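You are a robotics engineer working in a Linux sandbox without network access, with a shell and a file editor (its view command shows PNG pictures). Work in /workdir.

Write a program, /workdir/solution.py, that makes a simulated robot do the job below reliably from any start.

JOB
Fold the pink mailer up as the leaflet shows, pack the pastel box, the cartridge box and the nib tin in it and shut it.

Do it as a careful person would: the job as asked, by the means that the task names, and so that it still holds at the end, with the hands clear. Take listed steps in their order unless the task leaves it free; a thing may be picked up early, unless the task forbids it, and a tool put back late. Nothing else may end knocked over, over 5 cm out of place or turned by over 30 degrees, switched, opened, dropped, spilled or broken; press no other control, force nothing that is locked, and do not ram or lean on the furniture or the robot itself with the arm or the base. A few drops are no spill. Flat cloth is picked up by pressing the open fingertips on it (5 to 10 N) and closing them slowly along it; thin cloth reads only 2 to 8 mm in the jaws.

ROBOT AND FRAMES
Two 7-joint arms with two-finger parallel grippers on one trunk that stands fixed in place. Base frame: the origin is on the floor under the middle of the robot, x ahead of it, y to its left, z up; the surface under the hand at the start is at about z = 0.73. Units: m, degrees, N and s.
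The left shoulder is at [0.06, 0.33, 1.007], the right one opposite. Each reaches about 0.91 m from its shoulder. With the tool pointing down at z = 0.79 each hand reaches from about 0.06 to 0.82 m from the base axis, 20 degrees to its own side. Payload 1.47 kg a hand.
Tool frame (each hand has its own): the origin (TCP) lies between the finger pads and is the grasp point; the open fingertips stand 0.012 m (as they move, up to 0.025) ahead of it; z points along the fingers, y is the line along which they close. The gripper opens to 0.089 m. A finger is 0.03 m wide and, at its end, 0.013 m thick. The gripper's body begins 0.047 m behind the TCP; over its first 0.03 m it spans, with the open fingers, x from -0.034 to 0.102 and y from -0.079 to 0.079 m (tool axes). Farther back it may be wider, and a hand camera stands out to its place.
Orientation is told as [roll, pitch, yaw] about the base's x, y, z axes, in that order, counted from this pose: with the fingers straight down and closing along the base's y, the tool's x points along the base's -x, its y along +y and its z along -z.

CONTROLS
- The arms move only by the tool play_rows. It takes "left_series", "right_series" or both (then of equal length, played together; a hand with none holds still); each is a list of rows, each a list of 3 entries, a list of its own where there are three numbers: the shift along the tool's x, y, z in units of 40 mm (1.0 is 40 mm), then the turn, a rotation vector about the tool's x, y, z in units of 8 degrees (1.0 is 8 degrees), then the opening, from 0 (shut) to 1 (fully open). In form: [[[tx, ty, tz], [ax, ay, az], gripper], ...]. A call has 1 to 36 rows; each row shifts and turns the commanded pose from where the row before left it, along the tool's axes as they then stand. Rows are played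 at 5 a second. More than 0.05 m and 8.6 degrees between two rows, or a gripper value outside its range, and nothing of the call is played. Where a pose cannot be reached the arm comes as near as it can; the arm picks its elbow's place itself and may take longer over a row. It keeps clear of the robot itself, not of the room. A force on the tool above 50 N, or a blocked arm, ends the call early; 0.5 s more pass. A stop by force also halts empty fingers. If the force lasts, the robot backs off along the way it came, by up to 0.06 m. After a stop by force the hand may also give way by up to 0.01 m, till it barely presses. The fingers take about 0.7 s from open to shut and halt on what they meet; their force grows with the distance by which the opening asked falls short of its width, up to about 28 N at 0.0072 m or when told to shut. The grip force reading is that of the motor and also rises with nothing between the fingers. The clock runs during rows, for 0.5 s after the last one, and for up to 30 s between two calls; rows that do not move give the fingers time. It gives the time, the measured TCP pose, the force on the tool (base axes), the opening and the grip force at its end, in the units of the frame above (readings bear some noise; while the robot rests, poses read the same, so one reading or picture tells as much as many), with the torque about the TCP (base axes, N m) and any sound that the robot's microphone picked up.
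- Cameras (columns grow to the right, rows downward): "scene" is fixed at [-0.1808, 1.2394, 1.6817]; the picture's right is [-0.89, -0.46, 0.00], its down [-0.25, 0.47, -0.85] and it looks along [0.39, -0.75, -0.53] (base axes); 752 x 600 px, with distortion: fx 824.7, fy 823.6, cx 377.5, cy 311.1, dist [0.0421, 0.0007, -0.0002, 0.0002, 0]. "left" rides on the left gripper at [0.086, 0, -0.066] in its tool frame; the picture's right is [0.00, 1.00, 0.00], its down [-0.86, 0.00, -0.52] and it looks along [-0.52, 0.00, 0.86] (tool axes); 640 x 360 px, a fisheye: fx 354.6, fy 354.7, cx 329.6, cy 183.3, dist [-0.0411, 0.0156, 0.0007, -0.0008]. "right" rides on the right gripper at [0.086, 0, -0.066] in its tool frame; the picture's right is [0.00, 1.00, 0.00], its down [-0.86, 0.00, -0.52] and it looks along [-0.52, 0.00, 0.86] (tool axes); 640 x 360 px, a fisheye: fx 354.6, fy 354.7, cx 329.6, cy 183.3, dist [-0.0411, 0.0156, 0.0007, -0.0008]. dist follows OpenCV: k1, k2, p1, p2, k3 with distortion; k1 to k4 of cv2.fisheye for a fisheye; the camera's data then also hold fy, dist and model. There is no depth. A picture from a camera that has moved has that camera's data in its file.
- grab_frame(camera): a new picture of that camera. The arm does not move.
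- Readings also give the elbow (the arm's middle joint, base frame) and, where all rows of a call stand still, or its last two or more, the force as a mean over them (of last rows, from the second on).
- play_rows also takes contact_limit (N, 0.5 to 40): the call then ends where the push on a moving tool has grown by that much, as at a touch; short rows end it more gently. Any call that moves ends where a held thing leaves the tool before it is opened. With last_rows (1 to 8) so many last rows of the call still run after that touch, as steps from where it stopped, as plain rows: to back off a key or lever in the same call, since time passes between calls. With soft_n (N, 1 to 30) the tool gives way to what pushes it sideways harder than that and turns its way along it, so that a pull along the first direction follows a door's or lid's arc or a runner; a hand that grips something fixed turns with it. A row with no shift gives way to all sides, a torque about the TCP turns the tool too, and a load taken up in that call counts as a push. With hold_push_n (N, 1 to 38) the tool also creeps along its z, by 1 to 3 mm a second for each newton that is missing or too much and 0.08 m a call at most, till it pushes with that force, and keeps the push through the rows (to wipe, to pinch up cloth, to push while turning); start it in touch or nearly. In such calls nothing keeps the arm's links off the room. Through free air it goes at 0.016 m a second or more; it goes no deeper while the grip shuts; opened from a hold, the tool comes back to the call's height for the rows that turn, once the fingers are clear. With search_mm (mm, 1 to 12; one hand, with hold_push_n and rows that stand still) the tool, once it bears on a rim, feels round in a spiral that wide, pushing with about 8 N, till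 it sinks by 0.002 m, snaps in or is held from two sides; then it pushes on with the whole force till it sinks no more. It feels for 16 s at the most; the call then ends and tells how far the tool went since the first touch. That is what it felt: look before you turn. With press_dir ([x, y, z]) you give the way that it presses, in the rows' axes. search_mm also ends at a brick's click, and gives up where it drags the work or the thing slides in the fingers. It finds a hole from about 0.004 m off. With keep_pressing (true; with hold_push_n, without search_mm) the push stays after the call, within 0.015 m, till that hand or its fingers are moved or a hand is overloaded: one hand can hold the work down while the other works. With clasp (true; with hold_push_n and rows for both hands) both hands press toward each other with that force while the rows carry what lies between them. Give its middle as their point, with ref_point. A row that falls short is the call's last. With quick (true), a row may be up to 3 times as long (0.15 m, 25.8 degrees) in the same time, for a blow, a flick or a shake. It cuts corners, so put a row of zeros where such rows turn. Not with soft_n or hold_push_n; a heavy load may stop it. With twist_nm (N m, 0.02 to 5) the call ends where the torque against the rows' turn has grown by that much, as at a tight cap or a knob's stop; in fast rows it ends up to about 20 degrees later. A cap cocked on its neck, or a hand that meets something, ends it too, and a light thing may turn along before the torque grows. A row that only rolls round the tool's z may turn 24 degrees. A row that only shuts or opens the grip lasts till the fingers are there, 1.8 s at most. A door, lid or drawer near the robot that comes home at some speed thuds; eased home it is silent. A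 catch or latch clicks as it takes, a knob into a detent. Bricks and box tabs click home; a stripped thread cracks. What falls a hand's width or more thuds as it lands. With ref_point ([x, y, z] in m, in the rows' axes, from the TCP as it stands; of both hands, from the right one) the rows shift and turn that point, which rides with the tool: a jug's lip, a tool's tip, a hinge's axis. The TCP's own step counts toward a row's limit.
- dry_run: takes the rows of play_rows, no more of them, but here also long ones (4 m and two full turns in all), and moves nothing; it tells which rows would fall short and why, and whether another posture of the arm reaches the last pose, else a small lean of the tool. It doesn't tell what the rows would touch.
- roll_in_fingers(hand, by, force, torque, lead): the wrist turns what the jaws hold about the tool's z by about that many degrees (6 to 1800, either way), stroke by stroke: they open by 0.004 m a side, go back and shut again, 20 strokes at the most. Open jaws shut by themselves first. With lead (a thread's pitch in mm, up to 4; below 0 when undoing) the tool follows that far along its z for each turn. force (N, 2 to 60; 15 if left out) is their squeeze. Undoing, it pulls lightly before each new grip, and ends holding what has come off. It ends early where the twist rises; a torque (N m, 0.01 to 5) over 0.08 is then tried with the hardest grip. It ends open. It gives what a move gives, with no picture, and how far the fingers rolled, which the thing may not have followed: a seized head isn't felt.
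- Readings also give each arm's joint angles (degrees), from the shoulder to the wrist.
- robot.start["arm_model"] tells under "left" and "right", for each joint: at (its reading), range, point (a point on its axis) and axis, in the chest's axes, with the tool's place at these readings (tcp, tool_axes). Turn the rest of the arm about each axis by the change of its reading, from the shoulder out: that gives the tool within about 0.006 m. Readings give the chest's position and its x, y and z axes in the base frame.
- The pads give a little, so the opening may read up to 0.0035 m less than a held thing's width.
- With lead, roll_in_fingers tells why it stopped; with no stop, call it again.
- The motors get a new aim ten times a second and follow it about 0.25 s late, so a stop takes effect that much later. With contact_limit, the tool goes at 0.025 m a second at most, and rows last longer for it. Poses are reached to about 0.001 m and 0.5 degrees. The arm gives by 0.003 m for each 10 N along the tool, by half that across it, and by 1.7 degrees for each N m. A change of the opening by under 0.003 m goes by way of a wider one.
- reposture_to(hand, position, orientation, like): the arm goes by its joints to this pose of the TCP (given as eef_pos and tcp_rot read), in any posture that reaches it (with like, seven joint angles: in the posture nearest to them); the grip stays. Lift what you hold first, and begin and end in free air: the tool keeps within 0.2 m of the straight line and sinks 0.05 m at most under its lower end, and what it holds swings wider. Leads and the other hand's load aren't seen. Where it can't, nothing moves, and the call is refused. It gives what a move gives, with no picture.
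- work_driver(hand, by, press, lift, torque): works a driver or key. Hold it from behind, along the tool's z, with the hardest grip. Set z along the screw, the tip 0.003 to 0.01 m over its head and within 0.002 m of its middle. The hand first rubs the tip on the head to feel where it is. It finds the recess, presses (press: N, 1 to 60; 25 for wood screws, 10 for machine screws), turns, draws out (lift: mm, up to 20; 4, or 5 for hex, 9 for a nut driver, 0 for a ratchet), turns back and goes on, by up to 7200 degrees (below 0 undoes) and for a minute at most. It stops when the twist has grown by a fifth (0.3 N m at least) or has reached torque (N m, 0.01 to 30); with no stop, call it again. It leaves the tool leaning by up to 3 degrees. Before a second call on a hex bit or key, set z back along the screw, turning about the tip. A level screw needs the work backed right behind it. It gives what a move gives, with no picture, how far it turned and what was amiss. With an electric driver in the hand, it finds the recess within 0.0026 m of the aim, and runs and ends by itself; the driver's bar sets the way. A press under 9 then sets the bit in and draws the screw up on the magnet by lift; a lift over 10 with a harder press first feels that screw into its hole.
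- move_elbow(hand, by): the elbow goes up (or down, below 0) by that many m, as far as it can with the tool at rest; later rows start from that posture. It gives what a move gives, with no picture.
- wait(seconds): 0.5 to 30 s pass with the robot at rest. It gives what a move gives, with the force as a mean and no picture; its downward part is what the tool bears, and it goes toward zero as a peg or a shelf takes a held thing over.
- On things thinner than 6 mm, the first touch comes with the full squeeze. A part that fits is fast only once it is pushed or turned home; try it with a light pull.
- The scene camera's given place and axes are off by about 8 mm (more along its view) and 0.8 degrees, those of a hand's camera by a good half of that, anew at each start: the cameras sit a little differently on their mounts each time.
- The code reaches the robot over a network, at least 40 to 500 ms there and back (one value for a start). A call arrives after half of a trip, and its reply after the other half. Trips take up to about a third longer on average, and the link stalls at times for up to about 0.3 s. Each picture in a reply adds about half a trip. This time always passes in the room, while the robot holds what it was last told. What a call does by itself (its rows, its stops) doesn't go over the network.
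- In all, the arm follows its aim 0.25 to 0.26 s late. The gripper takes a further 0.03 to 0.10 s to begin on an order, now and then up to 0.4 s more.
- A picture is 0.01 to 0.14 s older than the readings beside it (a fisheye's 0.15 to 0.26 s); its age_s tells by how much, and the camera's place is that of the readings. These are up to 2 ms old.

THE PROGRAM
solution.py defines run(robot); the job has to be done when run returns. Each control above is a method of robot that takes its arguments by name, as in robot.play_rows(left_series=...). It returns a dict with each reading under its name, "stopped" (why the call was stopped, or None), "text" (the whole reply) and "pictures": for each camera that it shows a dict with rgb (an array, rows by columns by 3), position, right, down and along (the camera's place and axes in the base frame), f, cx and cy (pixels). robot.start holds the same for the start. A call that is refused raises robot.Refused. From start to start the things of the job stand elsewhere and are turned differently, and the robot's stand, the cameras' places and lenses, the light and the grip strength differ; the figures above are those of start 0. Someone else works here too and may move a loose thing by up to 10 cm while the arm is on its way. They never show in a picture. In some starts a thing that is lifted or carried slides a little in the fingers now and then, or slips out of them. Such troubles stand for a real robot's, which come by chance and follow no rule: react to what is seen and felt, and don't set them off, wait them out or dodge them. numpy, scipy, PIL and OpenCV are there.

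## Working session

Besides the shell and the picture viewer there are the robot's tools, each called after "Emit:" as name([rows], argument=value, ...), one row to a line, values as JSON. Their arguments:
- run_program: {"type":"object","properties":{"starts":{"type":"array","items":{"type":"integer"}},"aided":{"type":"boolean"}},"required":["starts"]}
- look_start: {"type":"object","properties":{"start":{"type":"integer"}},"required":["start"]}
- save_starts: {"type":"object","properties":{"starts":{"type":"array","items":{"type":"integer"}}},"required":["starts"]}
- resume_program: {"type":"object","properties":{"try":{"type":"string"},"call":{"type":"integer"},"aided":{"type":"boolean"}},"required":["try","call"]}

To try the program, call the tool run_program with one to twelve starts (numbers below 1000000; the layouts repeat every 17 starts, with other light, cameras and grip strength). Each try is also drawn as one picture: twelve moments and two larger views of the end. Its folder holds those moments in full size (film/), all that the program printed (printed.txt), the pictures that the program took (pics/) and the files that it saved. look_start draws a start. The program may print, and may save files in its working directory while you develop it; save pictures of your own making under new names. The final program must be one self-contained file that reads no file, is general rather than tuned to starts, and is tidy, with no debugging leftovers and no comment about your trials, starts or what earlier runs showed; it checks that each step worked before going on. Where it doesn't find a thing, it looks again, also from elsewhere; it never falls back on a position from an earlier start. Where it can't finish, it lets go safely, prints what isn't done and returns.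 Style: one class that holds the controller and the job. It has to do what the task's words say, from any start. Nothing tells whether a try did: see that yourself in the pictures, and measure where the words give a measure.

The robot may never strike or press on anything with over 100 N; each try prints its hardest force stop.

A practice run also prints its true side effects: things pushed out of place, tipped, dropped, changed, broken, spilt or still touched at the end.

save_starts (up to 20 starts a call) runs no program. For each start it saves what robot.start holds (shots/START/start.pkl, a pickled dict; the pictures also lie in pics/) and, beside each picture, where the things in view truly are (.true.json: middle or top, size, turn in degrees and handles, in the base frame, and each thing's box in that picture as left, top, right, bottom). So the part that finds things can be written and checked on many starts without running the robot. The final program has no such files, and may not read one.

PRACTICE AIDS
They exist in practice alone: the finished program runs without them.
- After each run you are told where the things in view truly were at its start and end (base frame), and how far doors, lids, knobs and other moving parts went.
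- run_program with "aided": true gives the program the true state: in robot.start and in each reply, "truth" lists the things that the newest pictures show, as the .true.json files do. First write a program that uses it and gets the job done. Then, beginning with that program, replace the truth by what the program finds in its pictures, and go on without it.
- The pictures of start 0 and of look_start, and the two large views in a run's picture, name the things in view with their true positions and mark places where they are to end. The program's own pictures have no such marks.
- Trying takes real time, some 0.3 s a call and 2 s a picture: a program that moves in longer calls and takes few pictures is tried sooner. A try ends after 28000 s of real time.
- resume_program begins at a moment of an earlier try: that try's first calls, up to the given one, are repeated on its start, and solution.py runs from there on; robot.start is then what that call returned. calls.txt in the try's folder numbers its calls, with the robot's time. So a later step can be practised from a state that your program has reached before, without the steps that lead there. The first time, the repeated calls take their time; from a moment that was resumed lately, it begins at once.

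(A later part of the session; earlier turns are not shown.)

```bash
cd /workdir; sed -n 1,84p runs/112_start0/log.txt | cut -c1-200 | tail -24; for s in 1 7 14; do echo == $s; grep -E "^SEE" runs/112_start$s/log.txt | grep -E "fold_walls|fold_ears|fold_sides|bring" | cut -c1-220 | head -24; done
```

```text
  67 l t=166 fly:377<hold:387 tip=[-45.1  24.   22.7] err=[-0.1 -0.9  0.1] F=[-0.1  0.2  0.1] gap=12.1 q=[-16, 16, 57, 148, 34, 15, 95] el=1282 oF=[-0.6 -0.   0. ]
  68 l t=168 hold:388<pin_floor:867 tip=[-44.1  27.1   7.9] err=[ 2.   3.1 10.4] F=[-4.1 -1.7 23.7] gap=13.5 q=[-12, 20, 53, 147, 32, 11, 96] el=1272 oF=[ 0.1 -0.1 -0.4]
  69 l t=170 hold:392<pin_floor:867 tip=[-44.1  27.2   7.9] err=[ 2.9  3.5 11.8] F=[-1.2 -0.4 25.7] gap=13.5 q=[-13, 20, 53, 147, 32, 11, 95] el=1272 oF=[-0.3  0.2 -1.1]
  70 l t=171 hold:392<pin_floor:867 tip=[-44.2  27.2   7.9] err=[ 3.1  3.6 12.5] F=[ 0.1 -0.6 27.6] gap=13.5 q=[-13, 20, 53, 147, 32, 11, 95] el=1272 oF=[ 0.6  0.  -0.8]
  71 r t=173 fly:377<fold_walls:1124 tip=[140.1 -70.9 197.5] err=[ 0.1 -0.9  0.2] F=[ 0.2 -0.1 -0.1] gap=89.0 q=[-127, 46, 168, 158, -9, 67, 174] el=1252 oF=[ 0.1 -1.4 27.1]
SEE 72 r fold_walls:1124 [323.3 -27.2 -90. ] err [ 0.2 -0.7  0. ] q=0.98/0.2 
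  73 r t=177 fly:377<meet_edge:854 tip=[ 27.8 -69.   19.8] err=[-2.2 -1.  -0.4] F=[0.  0.  0.1] gap=89.0 q=[-100, -1, 155, 159, -23, 16, 167] el=1301 oF=[-0.6 -0.8 27.3]
  74 r t=179 meet_edge:855<raise_front:885 tip=[ 29.3 -68.7  -0.9] err=[-0.9 -0.5 -0.1] F=[ 0.  -0.   0.1] gap=89.0 q=[-84, -7, 141, 160, -13, 10, 160] el=1290 oF=[ 0.3 -1.2 27.1]
  75 r t=182 meet_edge:856<raise_front:885 tip=[ 29.5 -57.8  -1.8] err=[-0.7 -0.6 -1. ] F=[ 0.6 -2.5  0.4] gap=89.0 q=[-86, -8, 142, 159, -10, 10, 156] el=1294 oF=[ 0.1 -1.1 27.3]
  76 r t=183 meet_edge:863<raise_front:885 tip=[ 29.8 -57.7  -1.4] err=[-0.4 -1.9 -0.6] F=[ 0.1 -4.7 -0.4] gap=89.0 q=[-86, -8, 142, 159, -10, 10, 156] el=1293 oF=[ 0.1 -0.9 26.8]
  77 r t=188 raise_front:886<fold_walls:1125 tip=[28.7 32.9 27.5] err=[-1.3 -1.6  5.6] F=[ 3.1 -6.1 13.5] gap=89.1 q=[-92, -13, 138, 144, 18, 26, 120] el=1283 oF=[ 1.   0.  25.6]
  78 r t=191 raise_front:889<fold_walls:1125 tip=[ 28.7 -28.4  84.9] err=[-1.3  0.7  1.7] F=[-0.  -0.4 -0.3] gap=88.7 q=[-84, 11, 133, 152, -19, 35, 155] el=1298 oF=[ 0.   0.3 27.3]
  79 r t=194 fly:377<fold_walls:1125 tip=[136.5 -72.  200. ] err=[-3.5 -2.   2.8] F=[ 0.7 -0.6  0. ] gap=88.7 q=[-124, 45, 167, 157, -10, 68, 175] el=1248 oF=[ 0.6  0.1 26.3]
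SEE 80 r fold_walls:1125 [325.  -27.8 -88.8] err [-0.1 -1.   0.1] q=0.77/0.2 fw=73/75 lfe=/-7
!  81 left let_go:872<fold_walls:1126 stopped in row 6 (left hand): the held thing left the tool; the commanded pose is now the measured one
  81 l t=196 let_go:872<fold_walls:1126 tip=[-44.3  24.8  10. ] err=[0. 0. 0.] F=[ 0.7 -0.1  1.9] gap=11.8 q=[-14, 20, 54, 148, 33, 11, 95] el=1276 oF=[-0.1  0.1 -0.9]
  82 r t=197 let_go:872<fold_walls:1126 tip=[137.6 -74.4 197.1] err=[-0.3  0.3 -0.1] F=[-0.4  0.2 -0.9] gap=88.7 q=[-125, 46, 166, 158, -10, 67, 175] el=1248 oF=[0.3 0.8 0.9]
  83 l t=199 let_go:872<fold_walls:1126 tip=[-44.8  28.7  75.9] err=[-0.8  1.4 -2. ] F=[-0.  -0.3  0.1] gap=11.8 q=[-24, 1, 64, 146, 46, 29, 90] el=1299 oF=[-0.8 -0.2  0.3]
  84 l t=202 fly:377<fold_walls:1127 tip=[-139.2  -70.3  197.9] err=[ 0.8 -0.3  0.7] F=[-0.4 -0.4  0.3] gap=88.6 q=[-3, -49, 44, 150, 34, 73, 144] el=1224 oF=[ 0.  -0.1 -0. ]
SEE 85 l fold_walls:1127 [325.2 -27.5 -88.8] err [ 0.2 -0.8  0. ] q=0.83/0.2 fw=74/75 rfe=/-7 lfe=/-7
  86 r t=205 fly:377<slide_box:925 tip=[ 30.4 -55.3  70.9] err=[ 0.5 -0.3  0.9] F=[-0.8  0.1 -0.3] gap=50.1 q=[-101, 10, 152, 154, -8, 36, 147] el=1306 oF=[0.6 0.4 0.7]
  87 r t=209 slide_box:926<bring_box:1118 tip=[ 29.3 -48.   22.2] err=[-0.7  1.1  0.4] F=[ 0.2 -0.1  3.4] gap=3.0 q=[-97, -1, 149, 154, 1, 26, 139] el=1300 oF=[ 0.1 -0.  -0.1]
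  88 r t=211 slide_box:927<bring_box:1118 tip=[25.5 17.3 22.2] err=[-1.3  0.   0.4] F=[ 0.  -0.1  0.2] gap=3.0 q=[-100, -10, 146, 144, 12, 28, 126] el=1291 oF=[-0.3  0.1  0. ]
  89 r t=214 slide_box:928<bring_box:1118 tip=[28.5 18.  88.7] err=[ 1.7  0.8 -1.3] F=[ 0.4 -0.3 -0.7] gap=43.9 q=[-96, 3, 140, 143, -3, 40, 136] el=1301 oF=[-1.1  0.3 -0.4]
== 1
SEE 121 r fold_walls:1122 [ 462.2 -125.6  -89.5] err [-0.2  0.3 -0.3] q=0.99/0.2 
SEE 127 r fold_walls:1124 [ 462.7 -125.6  -89.6] err [-0.2 -0.2 -0.2] q=0.99/0.3 
SEE 135 r fold_walls:1125 [ 464.1 -127.8  -87.5] err [ 0.7 -1.8  0.3] q=0.85/0.3 fw=71/75 lfe=/-7
SEE 140 l fold_walls:1127 [ 466.4 -126.9  -87.9] err [-0.1  0.5 -0.2] q=0.77/0.2 fw=74/75 rfe=/-7 lfe=/-7
SEE 146 r fold_walls:1130 [ 465.2 -127.2  -87.9] err [ 0.2 -0.7 -0. ] q=0.83/0.2 fw=73/75 lfe=/-7
SEE 164 r fold_walls:1136 [ 464.9 -127.7  -88.4] err [-0.3 -1.  -0.2] q=0.82/0.3 fw=73/75 bw=72/74 l=3/ rbe=5/ lfe=/-7 lbe=/-5
SEE 167 l fold_walls:1138 [ 465.7 -127.9  -88.4] err [-0.1  0.4 -0.2] q=0.72/0.2 fw=73/ bw=70/ l=5/ rfe=/-7 rbe=8/6 lfe=/-7
SEE 174 r fold_ears:1144 [ 464.8 -128.2  -88.1] err [-0.1 -1.2 -0. ] q=0.77/0.3 fw=73/75 bw=71/74 l=3/1 rfe=/-7 rbe=5/6 lfe=/-7 lbe=/-5
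SEE 179 r fold_ears:1147 [ 464.2 -128.7  -87.8] err [ 0.2 -1.9  0.6] q=0.74/0.3 fw=74/75 bw=57/64 l=1/1 rfe=/-7 rbe=92/80 lfe=/-7 lbe=/-5
SEE 184 r fold_ears:1150 [ 470.  -127.4  -86.6] err [ 0.1 -0.1 -0.5] q=0.89/0.2 fw=74/76 bw=64/64 l=0/1 rfe=92/93 rbe=81/ lfe=/-7 lbe=/-5
SEE 187 l fold_ears:1153 [ 469.9 -127.3  -86.5] err [ 0.1  0.9 -0.4] q=0.84/0.2 fw=74/ bw=60/ l=5/1 rfe=91/93 rbe=76/80 lfe=/-7
SEE 193 l fold_ears:1144 [ 470.  -127.2  -86.5] err [ 0.1  0.  -0.4] q=0.81/0.3 fw=73/76 bw=58/64 l=5/1 rfe=92/93 rbe=75/80 lfe=/-7
SEE 198 l fold_ears:1147 [ 470.  -127.2  -86.5] err [ 0.1 -0.  -0.3] q=0.83/0.3 fw=73/76 bw=63/65 l=1/1 rfe=91/93 rbe=75/80 lfe=/-7 lbe=92/80
SEE 203 l fold_ears:1150 [ 473.3 -127.9  -87.8] err [-0.1  0.4 -0. ] q=0.96/0.3 fw=74/76 bw=65/65 l=0/1 rfe=91/93 rbe=74/80 lfe=92/92 lbe=81/
SEE 217 l fold_sides:1158 [ 472.3 -128.   -88.1] err [-0.3 -0.7 -0.3] q=0.88/0.5 fw=75/76 bw=62/65 l=5/1 rfe=90/93 rbe=73/80 lfe=94/92 lbe=82/80 low=36/ lwt=31/ liw=79/
SEE 224 r fold_sides:1162 [ 470.7 -128.7  -88.8] err [-0.3 -0.2  0. ] q=0.86/0.3 fw=73/76 bw=64/65 l=-1/1 rfe=84/93 rbe=73/80 lfe=92/88 lbe=80/88 low=70/87 lwt=73/7 liw=87/121
SEE 243 l fold_sides:1166 [ 480.1 -110.1  -90.2] err [-19.9   0.1  -0.2] q=0.63/0.4 fw=72/82 bw=84/81 l=7/-1 rfe=89/90 rbe=73/91 lfe=95/88 lbe=81/ low=86/ lwt=83/ liw=97/75
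SEE 245 l fold_sides:1166 [ 481.4 -116.4  -90.8] err [-13.6   1.4  -0.8] q=0.67/0.6 fw=72/82 bw=84/81 l=1/-1 rfe=89/90 rbe=67/90 lfe=96/88 lbe=81/ low=64/ lwt=93/ liw=100/
SEE 247 l fold_sides:1166 [ 479.4 -130.1  -90.1] err [ 0.1 -0.6 -0.1] q=0.85/0.4 fw=80/82 bw=80/81 l=-1/-1 rfe=89/90 rbe=79/90 lfe=97/88 lbe=81/ low=50/ lwt=100/ liw=103/
SEE 250 r fold_sides:1168 [ 479.8 -130.   -89.9] err [-0.2 -0.2 -0. ] q=0.70/0.3 fw=73/76 bw=73/74 l=-2/-1 rfe=85/90 rbe=93/80 lfe=85/ lbe=74/ low=48/ lwt=102/ liw=105/
SEE 252 r fold_sides:1168 [ 477.8 -130.1  -89.2] err [-0.3 -2.2  0.6] q=0.80/0.3 fw=75/ bw=70/ l=4/-1 rfe=88/90 rbe=94/80 lfe=81/ lbe=69/ low=69/ lwt=72/39 liw=105/75
SEE 258 r fold_sides:1170 [ 478.4 -130.8  -89.3] err [ 0.3 -1.7  0.5] q=0.93/0.3 fw=74/76 bw=71/74 l=1/-1 rfe=91/90 rbe=81/80 lfe=79/88 lbe=69/80 low=69/51 lwt=39/39 liw=75/75
SEE 269 r fold_sides:1173 [ 479.6 -131.2  -89.5] err [ 0.4 -1.4  0.5] q=0.85/0.5 fw=73/76 bw=70/73 l=1/-1 rfe=94/90 rbe=82/80 row=37/ rwt=31/ riw=76/ lfe=84/88 lbe=80/80 low=53/51 lwt=39/39 liw=75/75
SEE 279 r fold_sides:1177 [ 480.2 -149.6  -89.4] err [18.1 -2.2  0.1] q=0.76/0.4 fw=73/76 bw=77/70 l=1/-1 rfe=95/87 rbe=78/80 row=69/ rwt=79/ riw=97/ lfe=80/88 lbe=80/80 low=50/51 lwt=39/39 liw=75/75
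== 7
SEE 82 r fold_walls:1122 [363.9 -16.3 -92. ] err [-0.6 -0.1 -0.1] q=0.99/0.2 
SEE 88 r fold_walls:1124 [363.8 -16.4 -92. ] err [-0.7 -0.2 -0. ] q=0.96/0.2 
SEE 96 r fold_walls:1125 [365.9 -17.1 -91. ] err [-0.9  0.1 -0. ] q=0.69/0.2 fw=72/76 lfe=/-10
SEE 98 r fold_walls:1125 [365.9 -17.2 -90.9] err [-0.8  0.1  0. ] q=0.84/0.3 fw=73/76 lfe=/-10
SEE 103 l fold_walls:1127 [365.9 -17.9 -90.9] err [-0.   0.2  0. ] q=0.84/0.2 fw=74/76 rfe=/-10 lfe=/-10
SEE 109 r bring_box:1119<fold_walls:1128 [439.7 -23.  -89.9] err [-0.8 -0.3  0. ] q=0.80/0.2 fw=74/76 rfe=/-10 lfe=/-10
SEE 115 r fold_walls:1130 [439.8 -23.3 -89.9] err [-0.7 -0.2  0.1] q=0.78/0.2 fw=74/76 lfe=/-10
SEE 135 r fold_walls:1136 [439.1 -22.  -90.5] err [-0.9  0.2  0.4] q=0.74/0.3 fw=74/76 bw=72/ l=6/ rfe=/-10 rbe=7/ lfe=/-10 lbe=/-3
SEE 138 l fold_walls:1138 [439.5 -22.9 -90.6] err [ 0.1  0.4 -0. ] q=0.76/0.3 fw=73/ bw=70/ l=11/ rfe=/-10 rbe=9/7 lfe=/-10
SEE 144 r bring_box:1119<fold_walls:1139 [479.6 -23.  -90. ] err [-1.   0.6 -0.2] q=0.76/0.2 fw=74/76 bw=67/ l=13/ rfe=/-10 rbe=7/7 lfe=/-10
SEE 151 r fold_ears:1144 [479.8 -23.2 -89.9] err [-0.8 -0.2  0.1] q=0.67/0.3 fw=73/76 bw=67/69 l=15/0 rfe=/-10 rbe=6/7 lfe=/-10 lbe=/-3
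SEE 153 r fold_ears:1144 [480.2 -23.4 -89.9] err [-0.6  0.2  0.1] q=0.78/0.3 fw=73/76 bw=67/69 l=5/0 rfe=/-10 rbe=6/7 lfe=/-10 lbe=/-3
SEE 158 r fold_ears:1147 [480.5 -23.2 -90. ] err [-0.8  0.3  0.3] q=0.69/0.3 fw=73/76 bw=58/61 l=4/0 rfe=/-10 rbe=92/80 lfe=/-10 lbe=/-3
SEE 160 r fold_ears:1147 [480.9 -23.7 -90. ] err [-0.3 -0.1 -0. ] q=0.78/0.3 fw=73/76 bw=59/61 l=5/0 rfe=/-10 rbe=94/80 lfe=/-10 lbe=/-3
SEE 165 r fold_ears:1150 [484.2 -23.4 -88.1] err [-0.2  0.2  0. ] q=0.95/0.2 fw=74/76 bw=61/61 l=-0/0 rfe=93/91 rbe=80/ lfe=/-10 lbe=/-3
SEE 168 l fold_ears:1153 [484.1 -23.5 -88. ] err [0.1 0.1 0.1] q=0.85/0.2 fw=73/ bw=58/ l=5/0 rfe=91/91 rbe=76/80 lfe=/-10
SEE 174 l fold_ears:1144 [484.9 -22.7 -88.1] err [-0.  -0.1  0. ] q=0.82/0.3 fw=73/76 bw=55/61 l=4/0 rfe=91/91 rbe=75/80 lfe=/-10
SEE 179 l fold_ears:1147 [484.9 -22.4 -88. ] err [-0.4 -0.1  0.1] q=0.84/0.3 fw=74/76 bw=62/66 l=3/0 rfe=90/91 rbe=74/80 lfe=/-10 lbe=92/81
SEE 184 l fold_ears:1150 [488.1 -23.7 -89.3] err [ 0.5  1.1 -0.1] q=0.95/0.3 fw=74/76 bw=66/66 l=-0/0 rfe=90/91 rbe=70/80 lfe=93/92 lbe=81/
SEE 198 l fold_sides:1158 [486.6 -23.7 -89.2] err [-0.1 -0.3 -0. ] q=0.94/0.5 fw=75/76 bw=63/66 l=-1/0 rfe=88/91 rbe=79/80 lfe=97/92 lbe=82/81 low=36/ lwt=71/ liw=107/
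SEE 203 r fold_sides:1162 [485.4 -23.9 -89.3] err [-0.6 -0.6  0.6] q=0.91/0.3 fw=75/76 bw=63/66 l=-2/0 rfe=86/91 rbe=80/80 lfe=96/92 lbe=80/89 low=74/89 lwt=72/8 liw=84/121
SEE 224 l fold_sides:1166 [486.4 -18.6 -84.5] err [ 0.1 -1.4  0.1] q=0.84/0.5 fw=78/81 bw=71/74 l=5/0 rfe=87/85 rbe=68/69 lfe=101/ lbe=89/ low=51/ lwt=90/31 liw=97/76
SEE 227 r fold_sides:1168 [488.1 -17.4 -84.6] err [-0.9  0.6  0.1] q=0.90/0.3 fw=74/ bw=73/ l=10/ rfe=85/85 rbe=69/67 lfe=97/89 lbe=85/81 low=49/51 lwt=27/31 liw=83/76
SEE 233 r fold_sides:1170 [487.2 -17.5 -84.3] err [-1.  -0.7  0.6] q=0.89/0.3 fw=74/76 bw=72/74 l=16/0 rfe=84/85 rbe=69/67 lfe=95/89 lbe=85/81 low=50/49 lwt=27/32 liw=83/83
== 14
SEE 72 r fold_walls:1122 [405.7 -78.5 -89.9] err [-0.5 -0.3  0.1] q=1.00/0.2 
SEE 78 r fold_walls:1124 [405.3 -78.6 -89.8] err [-0.2 -0.5 -0.1] q=0.98/0.2 
SEE 86 r fold_walls:1125 [407.8 -79.9 -88.2] err [-0.3 -0.4  0.1] q=0.83/0.2 fw=72/74 lfe=/-6
SEE 89 l fold_walls:1127 [407.4 -79.7 -88.3] err [-0.2 -0.9 -0. ] q=0.86/0.2 fw=73/74 rfe=/-6 lfe=/-6
SEE 95 r bring_box:1119<fold_walls:1128 [478.  -81.9 -89.8] err [ 0.  -0.2  0.1] q=0.86/0.2 fw=72/74 rfe=/-6 lfe=/-6
SEE 101 r fold_walls:1130 [477.3 -82.2 -89.6] err [ 0.4 -0.7  0.3] q=0.83/0.3 fw=73/74 lfe=/-6
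SEE 121 r fold_walls:1136 [478.5 -83.4 -90.5] err [-0.3  0.6  0.3] q=0.84/0.3 fw=71/74 bw=72/ l=3/ rbe=6/ lfe=/-6 lbe=/-4
SEE 124 l fold_walls:1138 [478.1 -83.2 -90.4] err [-0.2 -0.1  0.3] q=0.84/0.3 fw=72/ bw=69/ l=4/ rfe=/-6 rbe=9/ lfe=/-6
SEE 131 r fold_ears:1144 [478.3 -83.4 -90.4] err [-0.2 -0.5  0.1] q=0.77/0.4 fw=71/74 bw=72/73 l=1/0 rfe=/-6 rbe=5/6 lfe=/-6 lbe=/-4
SEE 136 r fold_ears:1147 [478.7 -83.5 -90.4] err [-0.3 -0.2  0.1] q=0.77/0.3 fw=71/74 bw=58/61 l=2/0 rfe=/-6 rbe=92/80 lfe=/-6 lbe=/-4
SEE 141 r fold_ears:1150 [483.5 -82.7 -87.8] err [-0.1 -0.4 -0. ] q=0.93/0.2 fw=72/75 bw=61/61 l=-0/0 rfe=94/92 rbe=80/ lfe=/-6 lbe=/-4
SEE 144 l fold_ears:1153 [482.3 -81.9 -87.6] err [-0.2 -0.7  0.2] q=0.88/0.3 fw=72/ bw=58/ l=2/0 rfe=94/92 rbe=75/80 lfe=/-6
SEE 150 l fold_ears:1144 [482.6 -81.7 -87.7] err [-0.3 -0.4 -0. ] q=0.81/0.3 fw=73/74 bw=56/61 l=5/0 rfe=93/92 rbe=74/80 lfe=/-6
SEE 155 l fold_ears:1147 [482.9 -82.2 -87.8] err [ 0.1 -0.2 -0. ] q=0.86/0.3 fw=73/74 bw=60/63 l=3/0 rfe=93/92 rbe=72/80 lfe=/-6 lbe=92/78
SEE 160 l fold_ears:1150 [485.8 -82.9 -88.9] err [-0.1 -0.   0.2] q=0.94/0.2 fw=72/75 bw=62/63 l=0/0 rfe=93/92 rbe=77/80 lfe=93/92 lbe=79/
SEE 173 l fold_sides:1158 [482.8 -84.1 -89.1] err [ 1.  -3.1  0. ] q=0.81/0.7 fw=76/75 bw=56/63 l=-2/0 rfe=92/92 rbe=74/80 lfe=99/92 lbe=79/78 low=34/ lwt=33/ liw=76/
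SEE 178 r fold_sides:1162 [483.1 -83.2 -88.4] err [-0.1 -2.   0.8] q=0.93/0.3 fw=74/74 bw=57/63 l=2/0 rfe=94/92 rbe=75/80 lfe=95/92 lbe=75/89 low=76/89 lwt=68/8 liw=84/120
SEE 200 l fold_sides:1166 [482.2 -78.8 -84.5] err [-0.5 -2.6 -0. ] q=0.87/0.4 fw=78/77 bw=69/74 l=4/0 rfe=93/86 rbe=73/78 lfe=101/ lbe=89/ low=79/ lwt=83/28 liw=97/75
SEE 203 r fold_sides:1168 [482.  -79.4 -84. ] err [-0.6 -1.9  0.9] q=0.93/0.3 fw=75/ bw=68/ l=4/ rfe=92/86 rbe=74/78 lfe=94/89 lbe=82/78 low=60/50 lwt=21/28 liw=84/75
SEE 209 r fold_sides:1170 [482.6 -80.  -83.9] err [ 0.1 -2.4  0.9] q=0.94/0.3 fw=74/75 bw=70/73 l=10/0 rfe=94/86 rbe=74/78 lfe=91/89 lbe=82/78 low=51/46 lwt=21/28 liw=75/75
SEE 220 r fold_sides:1173 [482.6 -80.4 -84.1] err [ 0.5 -2.7  0.7] q=0.85/0.6 fw=75/74 bw=68/71 l=-2/0 rfe=92/88 rbe=74/80 row=37/ rwt=28/ riw=72/ lfe=87/89 lbe=82/78 low=53/46 lwt=21/28 liw=75/75
SEE 231 r fold_sides:1177 [484.4 -81.2 -83.8] err [ 0.  -2.7  0.3] q=0.82/0.5 fw=75/75 bw=65/69 l=-3/0 rfe=96/88 rbe=44/80 row=88/ rwt=83/ riw=97/ lfe=83/89 lbe=82/78 low=55/46 lwt=21/28 liw=75/75
SEE 234 l fold_sides:1179 [483.4 -83.5 -84.5] err [ 3.2 -3.6 -0.1] q=0.81/0.7 fw=76/ bw=63/ l=-7/ rfe=87/88 rbe=84/80 row=58/50 rwt=44/27 riw=90/70 lfe=89/89 lbe=82/ low=44/46 lwt=15/28 liw=77/75
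```

```bash
cd /workdir; for r in $(seq -w 60 92); do f=$(ls runs/0${r}_*/log.txt 2>/dev/null); [ -n "$f" ] && echo "$r $(wc -l < $f) $(head -c 200 $f | head -1 | cut -c1-150)"; done
```

```text
60 17 r t=263.7 aim=[ 380.7 -253.5  773.1] err=[ 0.3 -1.  -0.6] F=[ 0.5 -0.7 -0.6] gap=0.0 q=[-4, -1, 18, 158, 1, 24, 102] el=[ 104.4 -316.6 1301.5] | [381.
61 19 r t=263.6 aim=[ 380.7 -253.5  773.1] err=[ 0.8 -1.2 -0.7] F=[ 0.5 -0.7 -0.5] gap=0.0 q=[-4, -1, 18, 157, 1, 24, 102] el=[ 104.4 -316.6 1301.5] | [381.
62 19 r t=263.6 aim=[ 380.7 -253.5  773.1] err=[ 0.8 -1.2 -0.7] F=[ 0.5 -0.7 -0.5] gap=0.0 q=[-4, -1, 18, 157, 1, 24, 102] el=[ 104.4 -316.6 1301.5] | [381.
63 12 r t=284.5 aim=[ 380.6 -220.6  800.8] err=[0.1 1.5 0.3] F=[-1.2  0.1  0. ] gap=40.1 q=[-10, 5, 3, 151, 66, 56, 118] el=[ 138.1 -343.7 1291.4] | [381.9 
64 21 l t=262.3 aim=[378.1  33.3 745.8] err=[ 3.5 -1.3 15. ] F=[-2.7  2.3 33.1] gap=0.2 q=[16, 16, 26, 142, 67, 13, 65] el=[ 176.6  271.8 1274.5] | [ 390.8 
65 11 r t=299.3 aim=[ 363.4 -265.   886.4] err=[ 0.7 -0.2 -0.8] F=[ 0.3 -0.7 -0.5] gap=0.0 q=[-1, -25, 13, 155, 7, 50, 96] el=[ -18.6 -316.6 1294.5] | [382.
66 7 r t=317.4 aim=[ 395.2 -107.3  765.6] err=[-0.5  0.6  6.1] F=[-1.1 -4.  15.8] gap=12.0 q=[130, -81, -98, 159, -133, 94, 112] el=[ 290.1 -517.6 1047.8] 
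67 9 r t=318.1 aim=[ 394.6 -106.4  771.2] err=[0. 0. 0.] F=[ 0.9 -1.7 12.5] gap=11.5 q=[130, -81, -98, 159, -132, 94, 112] el=[ 287.2 -520.5 1046.2] | [383
68 14 r t=339.2 aim=[ 371.7 -208.4  976.2] err=[-1.8 -0.   1.3] F=[ 0.5 -0.7 -0.5] gap=26.5 q=[106, -96, -45, 167, -91, 106, 84] el=[ 179.4 -602.6 1011.5] |
69 30 r t=316.6 aim=[ 402.2 -108.3  778.6] err=[-2.8  1.3  1.4] F=[-4.9 -0.6  3.3] gap=11.7 q=[129, -81, -96, 159, -132, 94, 110] el=[ 285.6 -518.7 1046.6] 
70 54 r t=262.1 aim=[ 388.9 -265.   924.4] err=[ 2.  -0.3 -1.2] F=[-0.1  0.1  0. ] gap=0.0 q=[-3, -23, 13, 147, 6, 56, 96] el=[ -11.4 -312.6 1295. ] | [381.
71 40 l t=94.9 aim=[335.   33.2 774.5] err=[ 0.2  2.2 -1.3] F=[-0.1 -0.8 -0.4] gap=0.0 q=[20, 9, 23, 148, 63, 22, 72] el=[ 139.5  280.1 1287.1] | [ 381.  -2
72 55 l t=314.1 aim=[389.5 203.5 773.1] err=[-1.7  1.3 -1.3] F=[-0.5 -0.5  0.2] gap=0.2 q=[-2, 2, 22, 154, -1, 24, 111] el=[ 120.5  314.7 1296.4] | [383.4 -
73 60 r t=262.1 aim=[ 388.9 -265.   924.4] err=[ 2.  -0.3 -1.2] F=[-0.1  0.1  0. ] gap=0.0 q=[-3, -23, 13, 147, 6, 56, 96] el=[ -11.4 -312.6 1295. ] | [381.
74 27 r t=219.1 aim=[332.  -54.7 822.7] err=[1.  0.5 0.2] F=[ 0.2  0.9 -0.5] gap=49.7 q=[18, -1, 27, 145, 1, 36, 134] el=[  94.6 -289.7 1301.6] | [388.7 212
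75 52 r t=219.1 aim=[332.  -54.7 822.7] err=[1.3 0.6 0.4] F=[-0.5  0.2  0. ] gap=50.0 q=[18, -1, 27, 145, 1, 36, 134] el=[  89.4 -293.3 1301. ] | [388.7 212
76 35 r t=277.9 aim=[480.8 -67.1 775.2] err=[1.9 1.1 0.7] F=[0.2 0.  0. ] gap=22.0 q=[-2, 23, 29, 130, 36, 22, 81] el=[ 219.1 -308.6 1260.8] | [477.2 214.  
77 11 r t=354.2 aim=[ 483.9 -110.1  824. ] err=[-2.  -0.2 -4.2] F=[-0.5  0.2  0. ] gap=33.6 q=[10, 10, 18, 135, -19, 26, -138] el=[ 154.4 -296.3 1287. ] | [
78 20 r t=354.2 aim=[ 483.9 -110.1  824. ] err=[-2.  -0.2 -4.2] F=[-0.5  0.2  0. ] gap=33.6 q=[10, 10, 18, 135, -19, 26, -138] el=[ 154.4 -296.3 1287. ] | [
79 34 r t=278.0 aim=[480.8 -67.  775. ] err=[3.  1.  1.1] F=[-1.   0.1  0.2] gap=17.7 q=[-5, 22, 35, 135, 43, 12, 74] el=[ 214.1 -315.7 1258.4] | [477.3 214
80 41 r t=278.0 aim=[475.7 -66.3 775.5] err=[2.4 1.2 0.2] F=[-1.1  0.2 -0.3] gap=11.7 q=[0, 22, 28, 131, 32, 22, 85] el=[ 213.1 -307.7 1258.4] | [477.2 214.
81 11 r t=375.1 aim=[ 482.2 -110.1  770.9] err=[-0.5  1.3  2.4] F=[0.6 1.4 0.7] gap=3.2 q=[16, 17, 10, 136, -27, 18, -130] el=[ 188.2 -284.5 1271.1] | [495.
82 12 r t=374.1 aim=[ 483. -109.  777.] err=[-0.1  0.9  1.8] F=[-0.2  0.2  0.1] gap=3.3 q=[16, 16, 11, 135, -26, 20, -130] el=[ 184.1 -286.7 1271.4] | [495.
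83 16 l t=348.6 aim=[473.5 187.5 807. ] err=[ 1.2 -1.   1. ] F=[-0.1 -0.8 -0.3] gap=53.9 q=[7, 5, 10, 147, 143, 21, -112] el=[ 134.5  311.1 1292.1] | [478.8
84 7 l t=381.8 aim=[496.1  61.7 777.3] err=[-1.  -2.8  1.2] F=[-0.9 -4.5  3.6] gap=14.2 q=[93, 46, -51, 116, 166, -8, -105] el=[  87.    94.1 1183.3] | [ 4
85 7 l t=380.3 aim=[496.1  61.7 777.3] err=[-1.  -2.7  1. ] F=[-0.4 -4.5  3.7] gap=15.2 q=[93, 46, -50, 116, 161, -8, -100] el=[  86.4   94.4 1186.5] | [ 4
86 8 r t=378.9 aim=[ 482.2 -110.1  761.2] err=[0.9 1.2 3.3] F=[-1.6 -1.1  8.2] gap=3.2 q=[18, 18, 9, 136, -29, 17, -128] el=[ 190.6 -277.6 1267. ] | [479.5
87 37 r t=277.9 aim=[475.7 -66.3 775.5] err=[2.9 1.2 0.8] F=[-1.   0.1  0. ] gap=11.7 q=[0, 22, 28, 131, 32, 22, 85] el=[ 213.1 -307.7 1258.4] | [477.3 214.
88 6 l t=377.6 aim=[506.3  57.8 777.3] err=[-0.  -0.2  0.6] F=[-0.3 -0.4  3.4] gap=9.6 q=[92, 45, -48, 117, 154, -4, -98] el=[  93.4   96.4 1189.5] | [ 484
89 49 l t=277.9 aim=[474.   31.1 775.5] err=[0.2 1.4 1.5] F=[-0.2 -0.8 -0.5] gap=11.9 q=[9, 23, 23, 129, 35, 21, 89] el=[ 212.5  285.1 1256.1] | [ 481.4 -26
90 8 l t=340.6 aim=[492.2 185.3 807. ] err=[-0.4  1.2  1.3] F=[-0.5 -0.5  0.3] gap=53.6 q=[4, 7, 12, 144, 134, 22, -106] el=[ 149.7  311.4 1291.7] | [480.1
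91 47 l t=341.4 aim=[492.2 185.3 807. ] err=[-1.9  0.8  1.2] F=[-0.1 -0.8 -0.3] gap=53.5 q=[4, 7, 12, 145, 134, 22, -107] el=[ 146.5  313.1 1289.1] | [480.1
92 7 r t=489.4 aim=[ 454.5 -214.5  854. ] err=[ 0.9 -1.3  0.1] F=[ 0.4  0.9 -0.5] gap=34.1 q=[26, -7, -10, 149, -12, 27, -149] el=[  81.6 -325.7 1304.6] | 
```

```bash
cd /workdir; grep -n "def " job_v1.py | sed -n 20,80p; sed -n '/def raise_front/,/def slide_box/p' job_v1.py
```

```text
138:    def __init__(self, robot):
148:    def measured(self, hand):
152:    def force(self, hand):
155:    def route(self, hand, poses, swing=6):
167:    def rows(self, hand, path):
171:    def send(self, hand, path, **options):
183:    def move(self, hand, *poses, swing=6, rest=0, **options):
203:    def home(self, hand, pose):
212:    def upright(self, pose, height):
219:    def fly(self, hand, goal, height, later=0):
233:    def land(self, hand, pose, sink):
238:    def hold(self, hand, pose, height, push=28):
247:    def press(self, hand, toward, newtons, give=0.4, most=12):
259:    def settle(self, hand, pose, within=0.8):
268:    def grip_pose(self, frame, size, gap, rise=0, step=25):
272:    def pick(self, hand, frame, size):
277:    def set_down(self, hand, frame, size, rise=0.5):
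282:    def stow(self, hand, size, first, last):
284:        def place(x, y):
287:        def held(y, rise):
290:        def finger(x, back, depth, step=4):
308:    def clearance(self, spots):
314:    def misplacement(self, middle, yaw):
317:    def balance(self):
320:    def plan_push(self):
358:    def push_blank(self, hand, number, length):
366:        def awkward(flip):
382:    def half(self, hand):
386:    def meet_edge(self, hand, pose, outward, newtons, height, on_table=True):
402:    def pin_floor(self, hand, y=-8, forward=0, x=45, lean=24):
405:    def let_go(self, hand):
411:    def aside(self, hand):
414:    def raise_front(self, hand):
417:        def pad(angle, depth, length=55):
428:    def pinch_ear(self, hand):
432:        def pad(angle, depth, gap=56, back=0, length=45):
442:    def crank_back(self, hand, grip):
446:        def through(*stops):
460:    def slide_box(self, hand, goal):
462:        def grip(frame, gap, z=22):
471:    def fold_back_ear(self, hand):
473:        def finger(x, y, z=15):
481:    def fold_front_ear(self, hand):
485:        def jaws(x, inside, outside, z=22):
493:    def raise_side(self, hand):
499:        def finger(hinge, spot, lean=0, step=12):
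514:    def clamp_ears(self, hand):
521:        def jaws(y, z, gap, step=14):
543:    def unclamp(self, hand):
549:    def jaws(self, hand, x, y, z, gap, lean=0, step=10):
555:    def astride(self, hand, z, gap, step=10):
558:    def roll_side(self, hand):
566:    def latch_side(self, hand):
582:    def hold_side(self, hand):
584:        def jaws(z, gap, step=14):
591:    def lid(self, hand):
596:    def from_side(self, hand, camera):
601:    def fold_tuck(self, hand):
606:        def jaws(x, gap, angle):
614:    def fold_wing(self, hand):
618:        def jaws(x, y, gap=0, z=96):
    def raise_front(self, hand):
        hinge = inner(self.half(hand), 30, -49, -90)

        def pad(angle, depth, length=55):
            lean = np.interp(angle, (20, 70), (8, 3))
            x, _, z = on_flap(angle, length, depth)
            return stance(hinge, (x, 0, z), 90, (lean, 0), OPEN, (OPEN / 2, 0), 14)
        short, _ = self.meet_edge(hand, pad(0, 6), hinge.axes[:, 0], 5, 100, False)
        self.move(hand, *(pad(angle, 7, 55 + short) for angle in (3, 8, 15, 23, 32)), pad(45, 7, 55 + short / 2),
                  pad(58, 7), pad(70, 8), pad(80, 10), *(pad(angle, 11) for angle in range(90, 151, 10)),
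                  shifted(pad(150, 11), hinge.axes @ vec(-2, 0, -5), 4), rest=2)
        self.note(hand, hinge, 'deep'); self.locate(hand, False)
        self.move(hand, *(pad(angle, 11) for angle in (140, 120, 100, 80)), pad(65, 5), shifted(pad(65, 0), 30 * UP))

    def pinch_ear(self, hand):
        """Lifts a back ear by its edge and takes it between the fingers; gives the grip's pose."""
        hinge = inner(self.half(hand), 85, 71, 0)

        def pad(angle, depth, gap=56, back=0, length=45):
            return stance(hinge, on_flap(angle, length, depth), 90, (gap / 16, back), gap, (gap / 2, 0), 14)
        short, low = self.meet_edge(hand, pad(0, CARD / 2), hinge.axes[:, 0], 7, 100)
        self.move(hand, *(pad(angle, CARD / 2 - low, length=45 + short) for angle in (1, 3, 6, 10, 15, 20, 26, 32, 39, 46)),
                  pad(58, 3, length=45 + short / 2), pad(70, 4), pad(80, 12), pad(88, 22, back=15), pad(88, 26, back=30))
        grip = stance(hinge, (0, 0, 20), 90, (0, 30))
        self.move(hand, *(pad(88, 26, gap, 30) for gap in (40, 25, 12)), grip, rest=4)
        self.note(hand, hinge, 'grip')
        return grip

    def crank_back(self, hand, grip):
        """Folds the back wall well past square by its ear, which is swung out of the floor's way meanwhile."""
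        hinge, crease = inner(self.half(hand), 85, 71, 0), inner(self.half(hand), 85, 49, 90)

        def through(*stops):
            wall, ear = np.array(stops).T
            marks = np.r_[0, np.cumsum(np.hypot(np.diff(wall), np.diff(ear)))]
            steps = np.linspace(0, marks[-1], int(marks[-1] // 7) + 2)[1:]
            return [swung(swung(grip, hinge, np.interp(step, marks, ear) - 90), crease, np.interp(step, marks, wall))
                    for step in steps]
        self.move(hand, *through((0, 90), (45, 90), (70, 50), (85, 0), (100, -22), (125, -32), (157, -37)), swing=7.5, rest=1)
        self.note(hand, crease, 'deep'); self.locate(hand, False)
        self.move(hand, *through((157, -37), (125, -30), (106, -12)), swing=7.5)
        loose = self.aim[hand]._replace(gap=30)
        clear = shifted(loose, -50 * loose.R[:, 2])
        self.move(hand, loose, loose, loose, clear, shifted(clear, self.half(hand).axes @ vec(70, 0, 190), 45))
        self.home(hand, stance(self.half(hand), (250, 0, 230), 0, gap=30))

    def slide_box(self, hand, goal):
```

```bash
cd /workdir; cut -c1-330 runs/071_start0/log.txt | sed -e 's/q=\[[^]]*\] el=\[[^]]*\]//' | head -40
```

```text
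l t=94.9 aim=[335.   33.2 774.5] err=[ 0.2  2.2 -1.3] F=[-0.1 -0.8 -0.4] gap=0.0  | [ 381.  -297.9  955. ] [0.1 0.2 0.2] 
l t=97.6 aim=[334.   34.3 749.5] err=[ 0.8  0.4 11.1] F=[-9.4  5.2 31.3] gap=0.0  | [ 380.5 -297.7  955.6] [0.3 0.8 0.8] 
l t=99.0 aim=[331.7  35.6 750.6] err=[ 3.  -0.8 10.1] F=[-4.5  1.6 25.9] gap=0.0  | [ 380.7 -297.7  955.5] [-0.5  0.  -0.2] 
l t=100.3 aim=[330.5  36.  749.9] err=[ 4.1 -1.1 10.8] F=[-2.   0.5 25.9] gap=0.0  | [ 380.7 -297.7  955.5] [ 0.  -0.5 -0.1] 
r t=104.8 aim=[237.6 -50.8 762.2] err=[-1.5  2.4  1.8] F=[-0.4 -0.6 -0.5] gap=88.6  | [334.6  34.9 760.7] [-1.9  0.6 25.9] 
r t=108.9 aim=[237.5 -51.1 741.2] err=[1.  0.4 0.8] F=[-0.1 -0.2 -0.1] gap=88.6  | [334.7  34.9 760.7] [-2.7  0.9 26.3] 
r t=111.2 aim=[248.5 -51.3 741.2] err=[-1.2 -0.1 -0.1] F=[-4.2 -0.1  0.5] gap=88.6  | [334.7  34.9 760.7] [-2.5  0.6 26.2] 
r t=116.5 aim=[344.5 -52.5 757.9] err=[-1.8  1.5  6.6] F=[-9.8 -2.9 18.9] gap=89.7  | [335.8  34.3 760.8] [-0.7  0.2 24.4] 
r t=120.0 aim=[277.5 -51.5 825.4] err=[0.2 0.2 1.2] F=[-0.3 -0.7  0.6] gap=88.5  | [335.8  34.3 760.8] [ 0.1 -0.6 24.4] 
r t=122.7 aim=[ 304.2 -261.9  912.2] err=[-2.3  1.9  2.5] F=[ 0.1 -0.4  0. ] gap=88.5  | [335.8  34.3 760.8] [-1.   0.3 24.9] 
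l t=124.9 aim=[335.8  34.3 830.8] err=[ 0.1 -1.2  0.8] F=[-0.3  0.4  0.2] gap=0.0  | [ 302.3 -259.9  914.5] [ 0.5 -0.5  0.7] 
l t=127.8 aim=[311.5 218.1 924.4] err=[-1.1 -0.5 -0.5] F=[-0.1  0.8  0.5] gap=0.0  | [ 302.2 -259.9  914.5] [ 0.1 -0.1  0. ] 
r t=131.6 aim=[256.1 -53.9 822.7] err=[-0.   2.1  2.1] F=[0.  0.  0.3] gap=50.1  | [310.4 217.5 923.8] [-0.3  0.6 -0.5] 
r t=135.2 aim=[262.1 -53.8 776.4] err=[0.5 0.7 1.9] F=[-0.1  0.4  0.3] gap=2.9  | [310.4 217.5 923.8] [-0.  -0.1 -0.1] 
r t=137.7 aim=[336.  -55.  776.4] err=[0.5 1.  1.9] F=[-0.4 -0.4  3.9] gap=2.9  | [310.3 217.5 923.8] [-0.2  0.   0.1] 
r t=140.6 aim=[336.  -55.  843.6] err=[0.2 1.5 0.6] F=[-0.6 -1.1 -0.8] gap=43.8  | [310.4 217.4 924. ] [-0.3  0.1 -0.3] 
r t=143.2 aim=[ 385.  -265.   923.6] err=[ 4.   0.2 -1.3] F=[ 0.2 -0.5  0.1] gap=43.8  | [310.4 217.5 923.8] [-0.2  0.1 -0.1] 
l t=148.8 aim=[412.7  30.4 774.5] err=[ 0.4  0.6 -0.9] F=[0.  0.3 0.2] gap=0.0  | [ 388.7 -264.7  922.3] [ 0.7 -0.7  0. ] 
l t=151.5 aim=[411.5  31.4 749.5] err=[ 1.4 -1.8 11.3] F=[-5.8  4.3 26.2] gap=0.0  | [ 388.3 -264.6  922.5] [ 0.3  0.  -0.4] 
l t=152.8 aim=[410.1  32.4 748.9] err=[ 2.7 -2.7 11.9] F=[-2.9  1.3 25. ] gap=0.0  | [ 388.3 -264.7  922.5] [ 0.3 -0.2 -0.4] 
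l t=154.0 aim=[409.3  32.8 747.9] err=[ 3.5 -3.1 12.9] F=[-3.8  2.  27.2] gap=0.0  | [ 388.3 -264.7  922.5] [ 0.7 -0.3 -0.2] 
r t=157.6 aim=[ 354.  -101.1  813.9] err=[ 1.9  0.4 -0.5] F=[ 0.   0.6 -0.8] gap=0.0  | [412.9  29.7 760.8] [-3.2  0.5 25.8] 
r t=160.4 aim=[ 336.  -101.1  828.9] err=[0.7 2.4 1.4] F=[ 0.   0.7 -0.1] gap=0.0  | [412.2  30.2 760.8] [-4.9  2.7 27.6] 
r t=163.9 aim=[ 457.  -137.4  772.1] err=[ 0.4 -0.8  2.3] F=[ 0.3 -0.4  0.5] gap=56.1  | [412.3  30.1 760.8] [-3.7  2.7 26.7] 
r t=166.6 aim=[ 456.7 -137.5  751.1] err=[1.1 0.6 2.6] F=[-0.8  0.2  2.8] gap=56.1  | [412.4  30.1 760.8] [-4.2  2.3 27.2] 
r t=168.8 aim=[ 456.7 -126.5  751.1] err=[ 1.6 -2.6  2.1] F=[ 0.7 -6.8  3.1] gap=57.6  | [412.4  30.1 760.8] [-4.   2.1 27.4] 
r t=173.5 aim=[468.3 -87.2 770.6] err=[1.  1.2 1.8] F=[ 0.7 -2.4  1.3] gap=57.0  | [412.5  30.1 760.8] [-5.4  2.8 27.4] 
r t=175.9 aim=[ 469.2 -111.   771.2] err=[ 2.6 -0.3  3.6] F=[ 2.2 -4.3  1.7] gap=3.2  | [413.   30.4 760.6] [-3.5  2.1 26.7] 
l t=178.4 aim=[413.   30.4 830.6] err=[ 0.3 -0.8 -0.6] F=[ 1.2  0.4 -0.2] gap=0.0  | [ 469.9 -108.   774.5] [-1.3  0.1  3.9] 
l t=181.3 aim=[386.  214.  924.4] err=[-0.5  2.1 -0. ] F=[-0.1  0.7  0.2] gap=0.0  | [ 470.2 -108.3  774.5] [-1.2  0.3  3.4] 
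l t=184.1 aim=[386.  151.1 776.5] err=[-0.8  0.1  0. ] F=[-0.3  0.6  0.1] gap=0.0  | [ 470.3 -108.7  774.7] [-0.2 -0.6  4.1] 
l t=186.9 aim=[384.7 151.8 751.5] err=[ 1.9 -1.5  7.7] F=[-4.7 -1.8 19.7] gap=0.0  | [ 470.3 -108.7  774.7] [ 0.  -0.6  3.7] 
l t=188.3 aim=[383.5 151.3 748.7] err=[ 3.  -1.  10.4] F=[-4.2 -0.6 25.2] gap=0.0  | [ 470.3 -108.7  774.7] [-0.6  1.3  2.2] 
l t=189.6 aim=[382.5 151.2 747.8] err=[ 4.  -1.  11.2] F=[-4.2 -1.6 26.6] gap=0.0  | [ 470.3 -108.7  774.7] [-0.2  0.7  2.7] 
r t=197.7 aim=[ 409.5 -142.4  764.8] err=[2.  0.3 6. ] F=[5.7 1.9 6.4] gap=11.4  | [386.9 150.2 759. ] [-3.  -0.4 26. ] 
r t=201.8 aim=[ 433.5 -150.   766.5] err=[-1.3  1.9  3.1] F=[-0.6  2.4  6.7] gap=2.7  | [386.9 150.1 759. ] [-2.3 -0.9 26.1] 
r t=206.6 aim=[ 435.3 -262.3  983. ] err=[ 4.8  3.  -0.5] F=[-0.3  0.7  0.9] gap=29.9  | [386.9 150.1 759. ] [-3.5 -0.4 26.9] 
r t=210.6 aim=[ 386.  -276.   984.8] err=[-0.1  0.3 -0.5] F=[ 0.1  0.2 -0.2] gap=29.9  | [387.  150.1 759. ] [-3.2 -0.5 26.7] 
l t=212.8 aim=[387.  150.1 829. ] err=[-1.  -0.1  0.3] F=[ 0.  -0.4 -1.1] gap=0.0  | [ 386.4 -275.8  984.1] [-0.5  0.   0.4] 
l t=214.9 aim=[386.  214.  924.4] err=[-2.3  0.5 -1.6] F=[-0.4  0.8  0.5] gap=0.0  | [ 386.4 -275.5  984.1] [-0.2  0.2  0.3] 
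```

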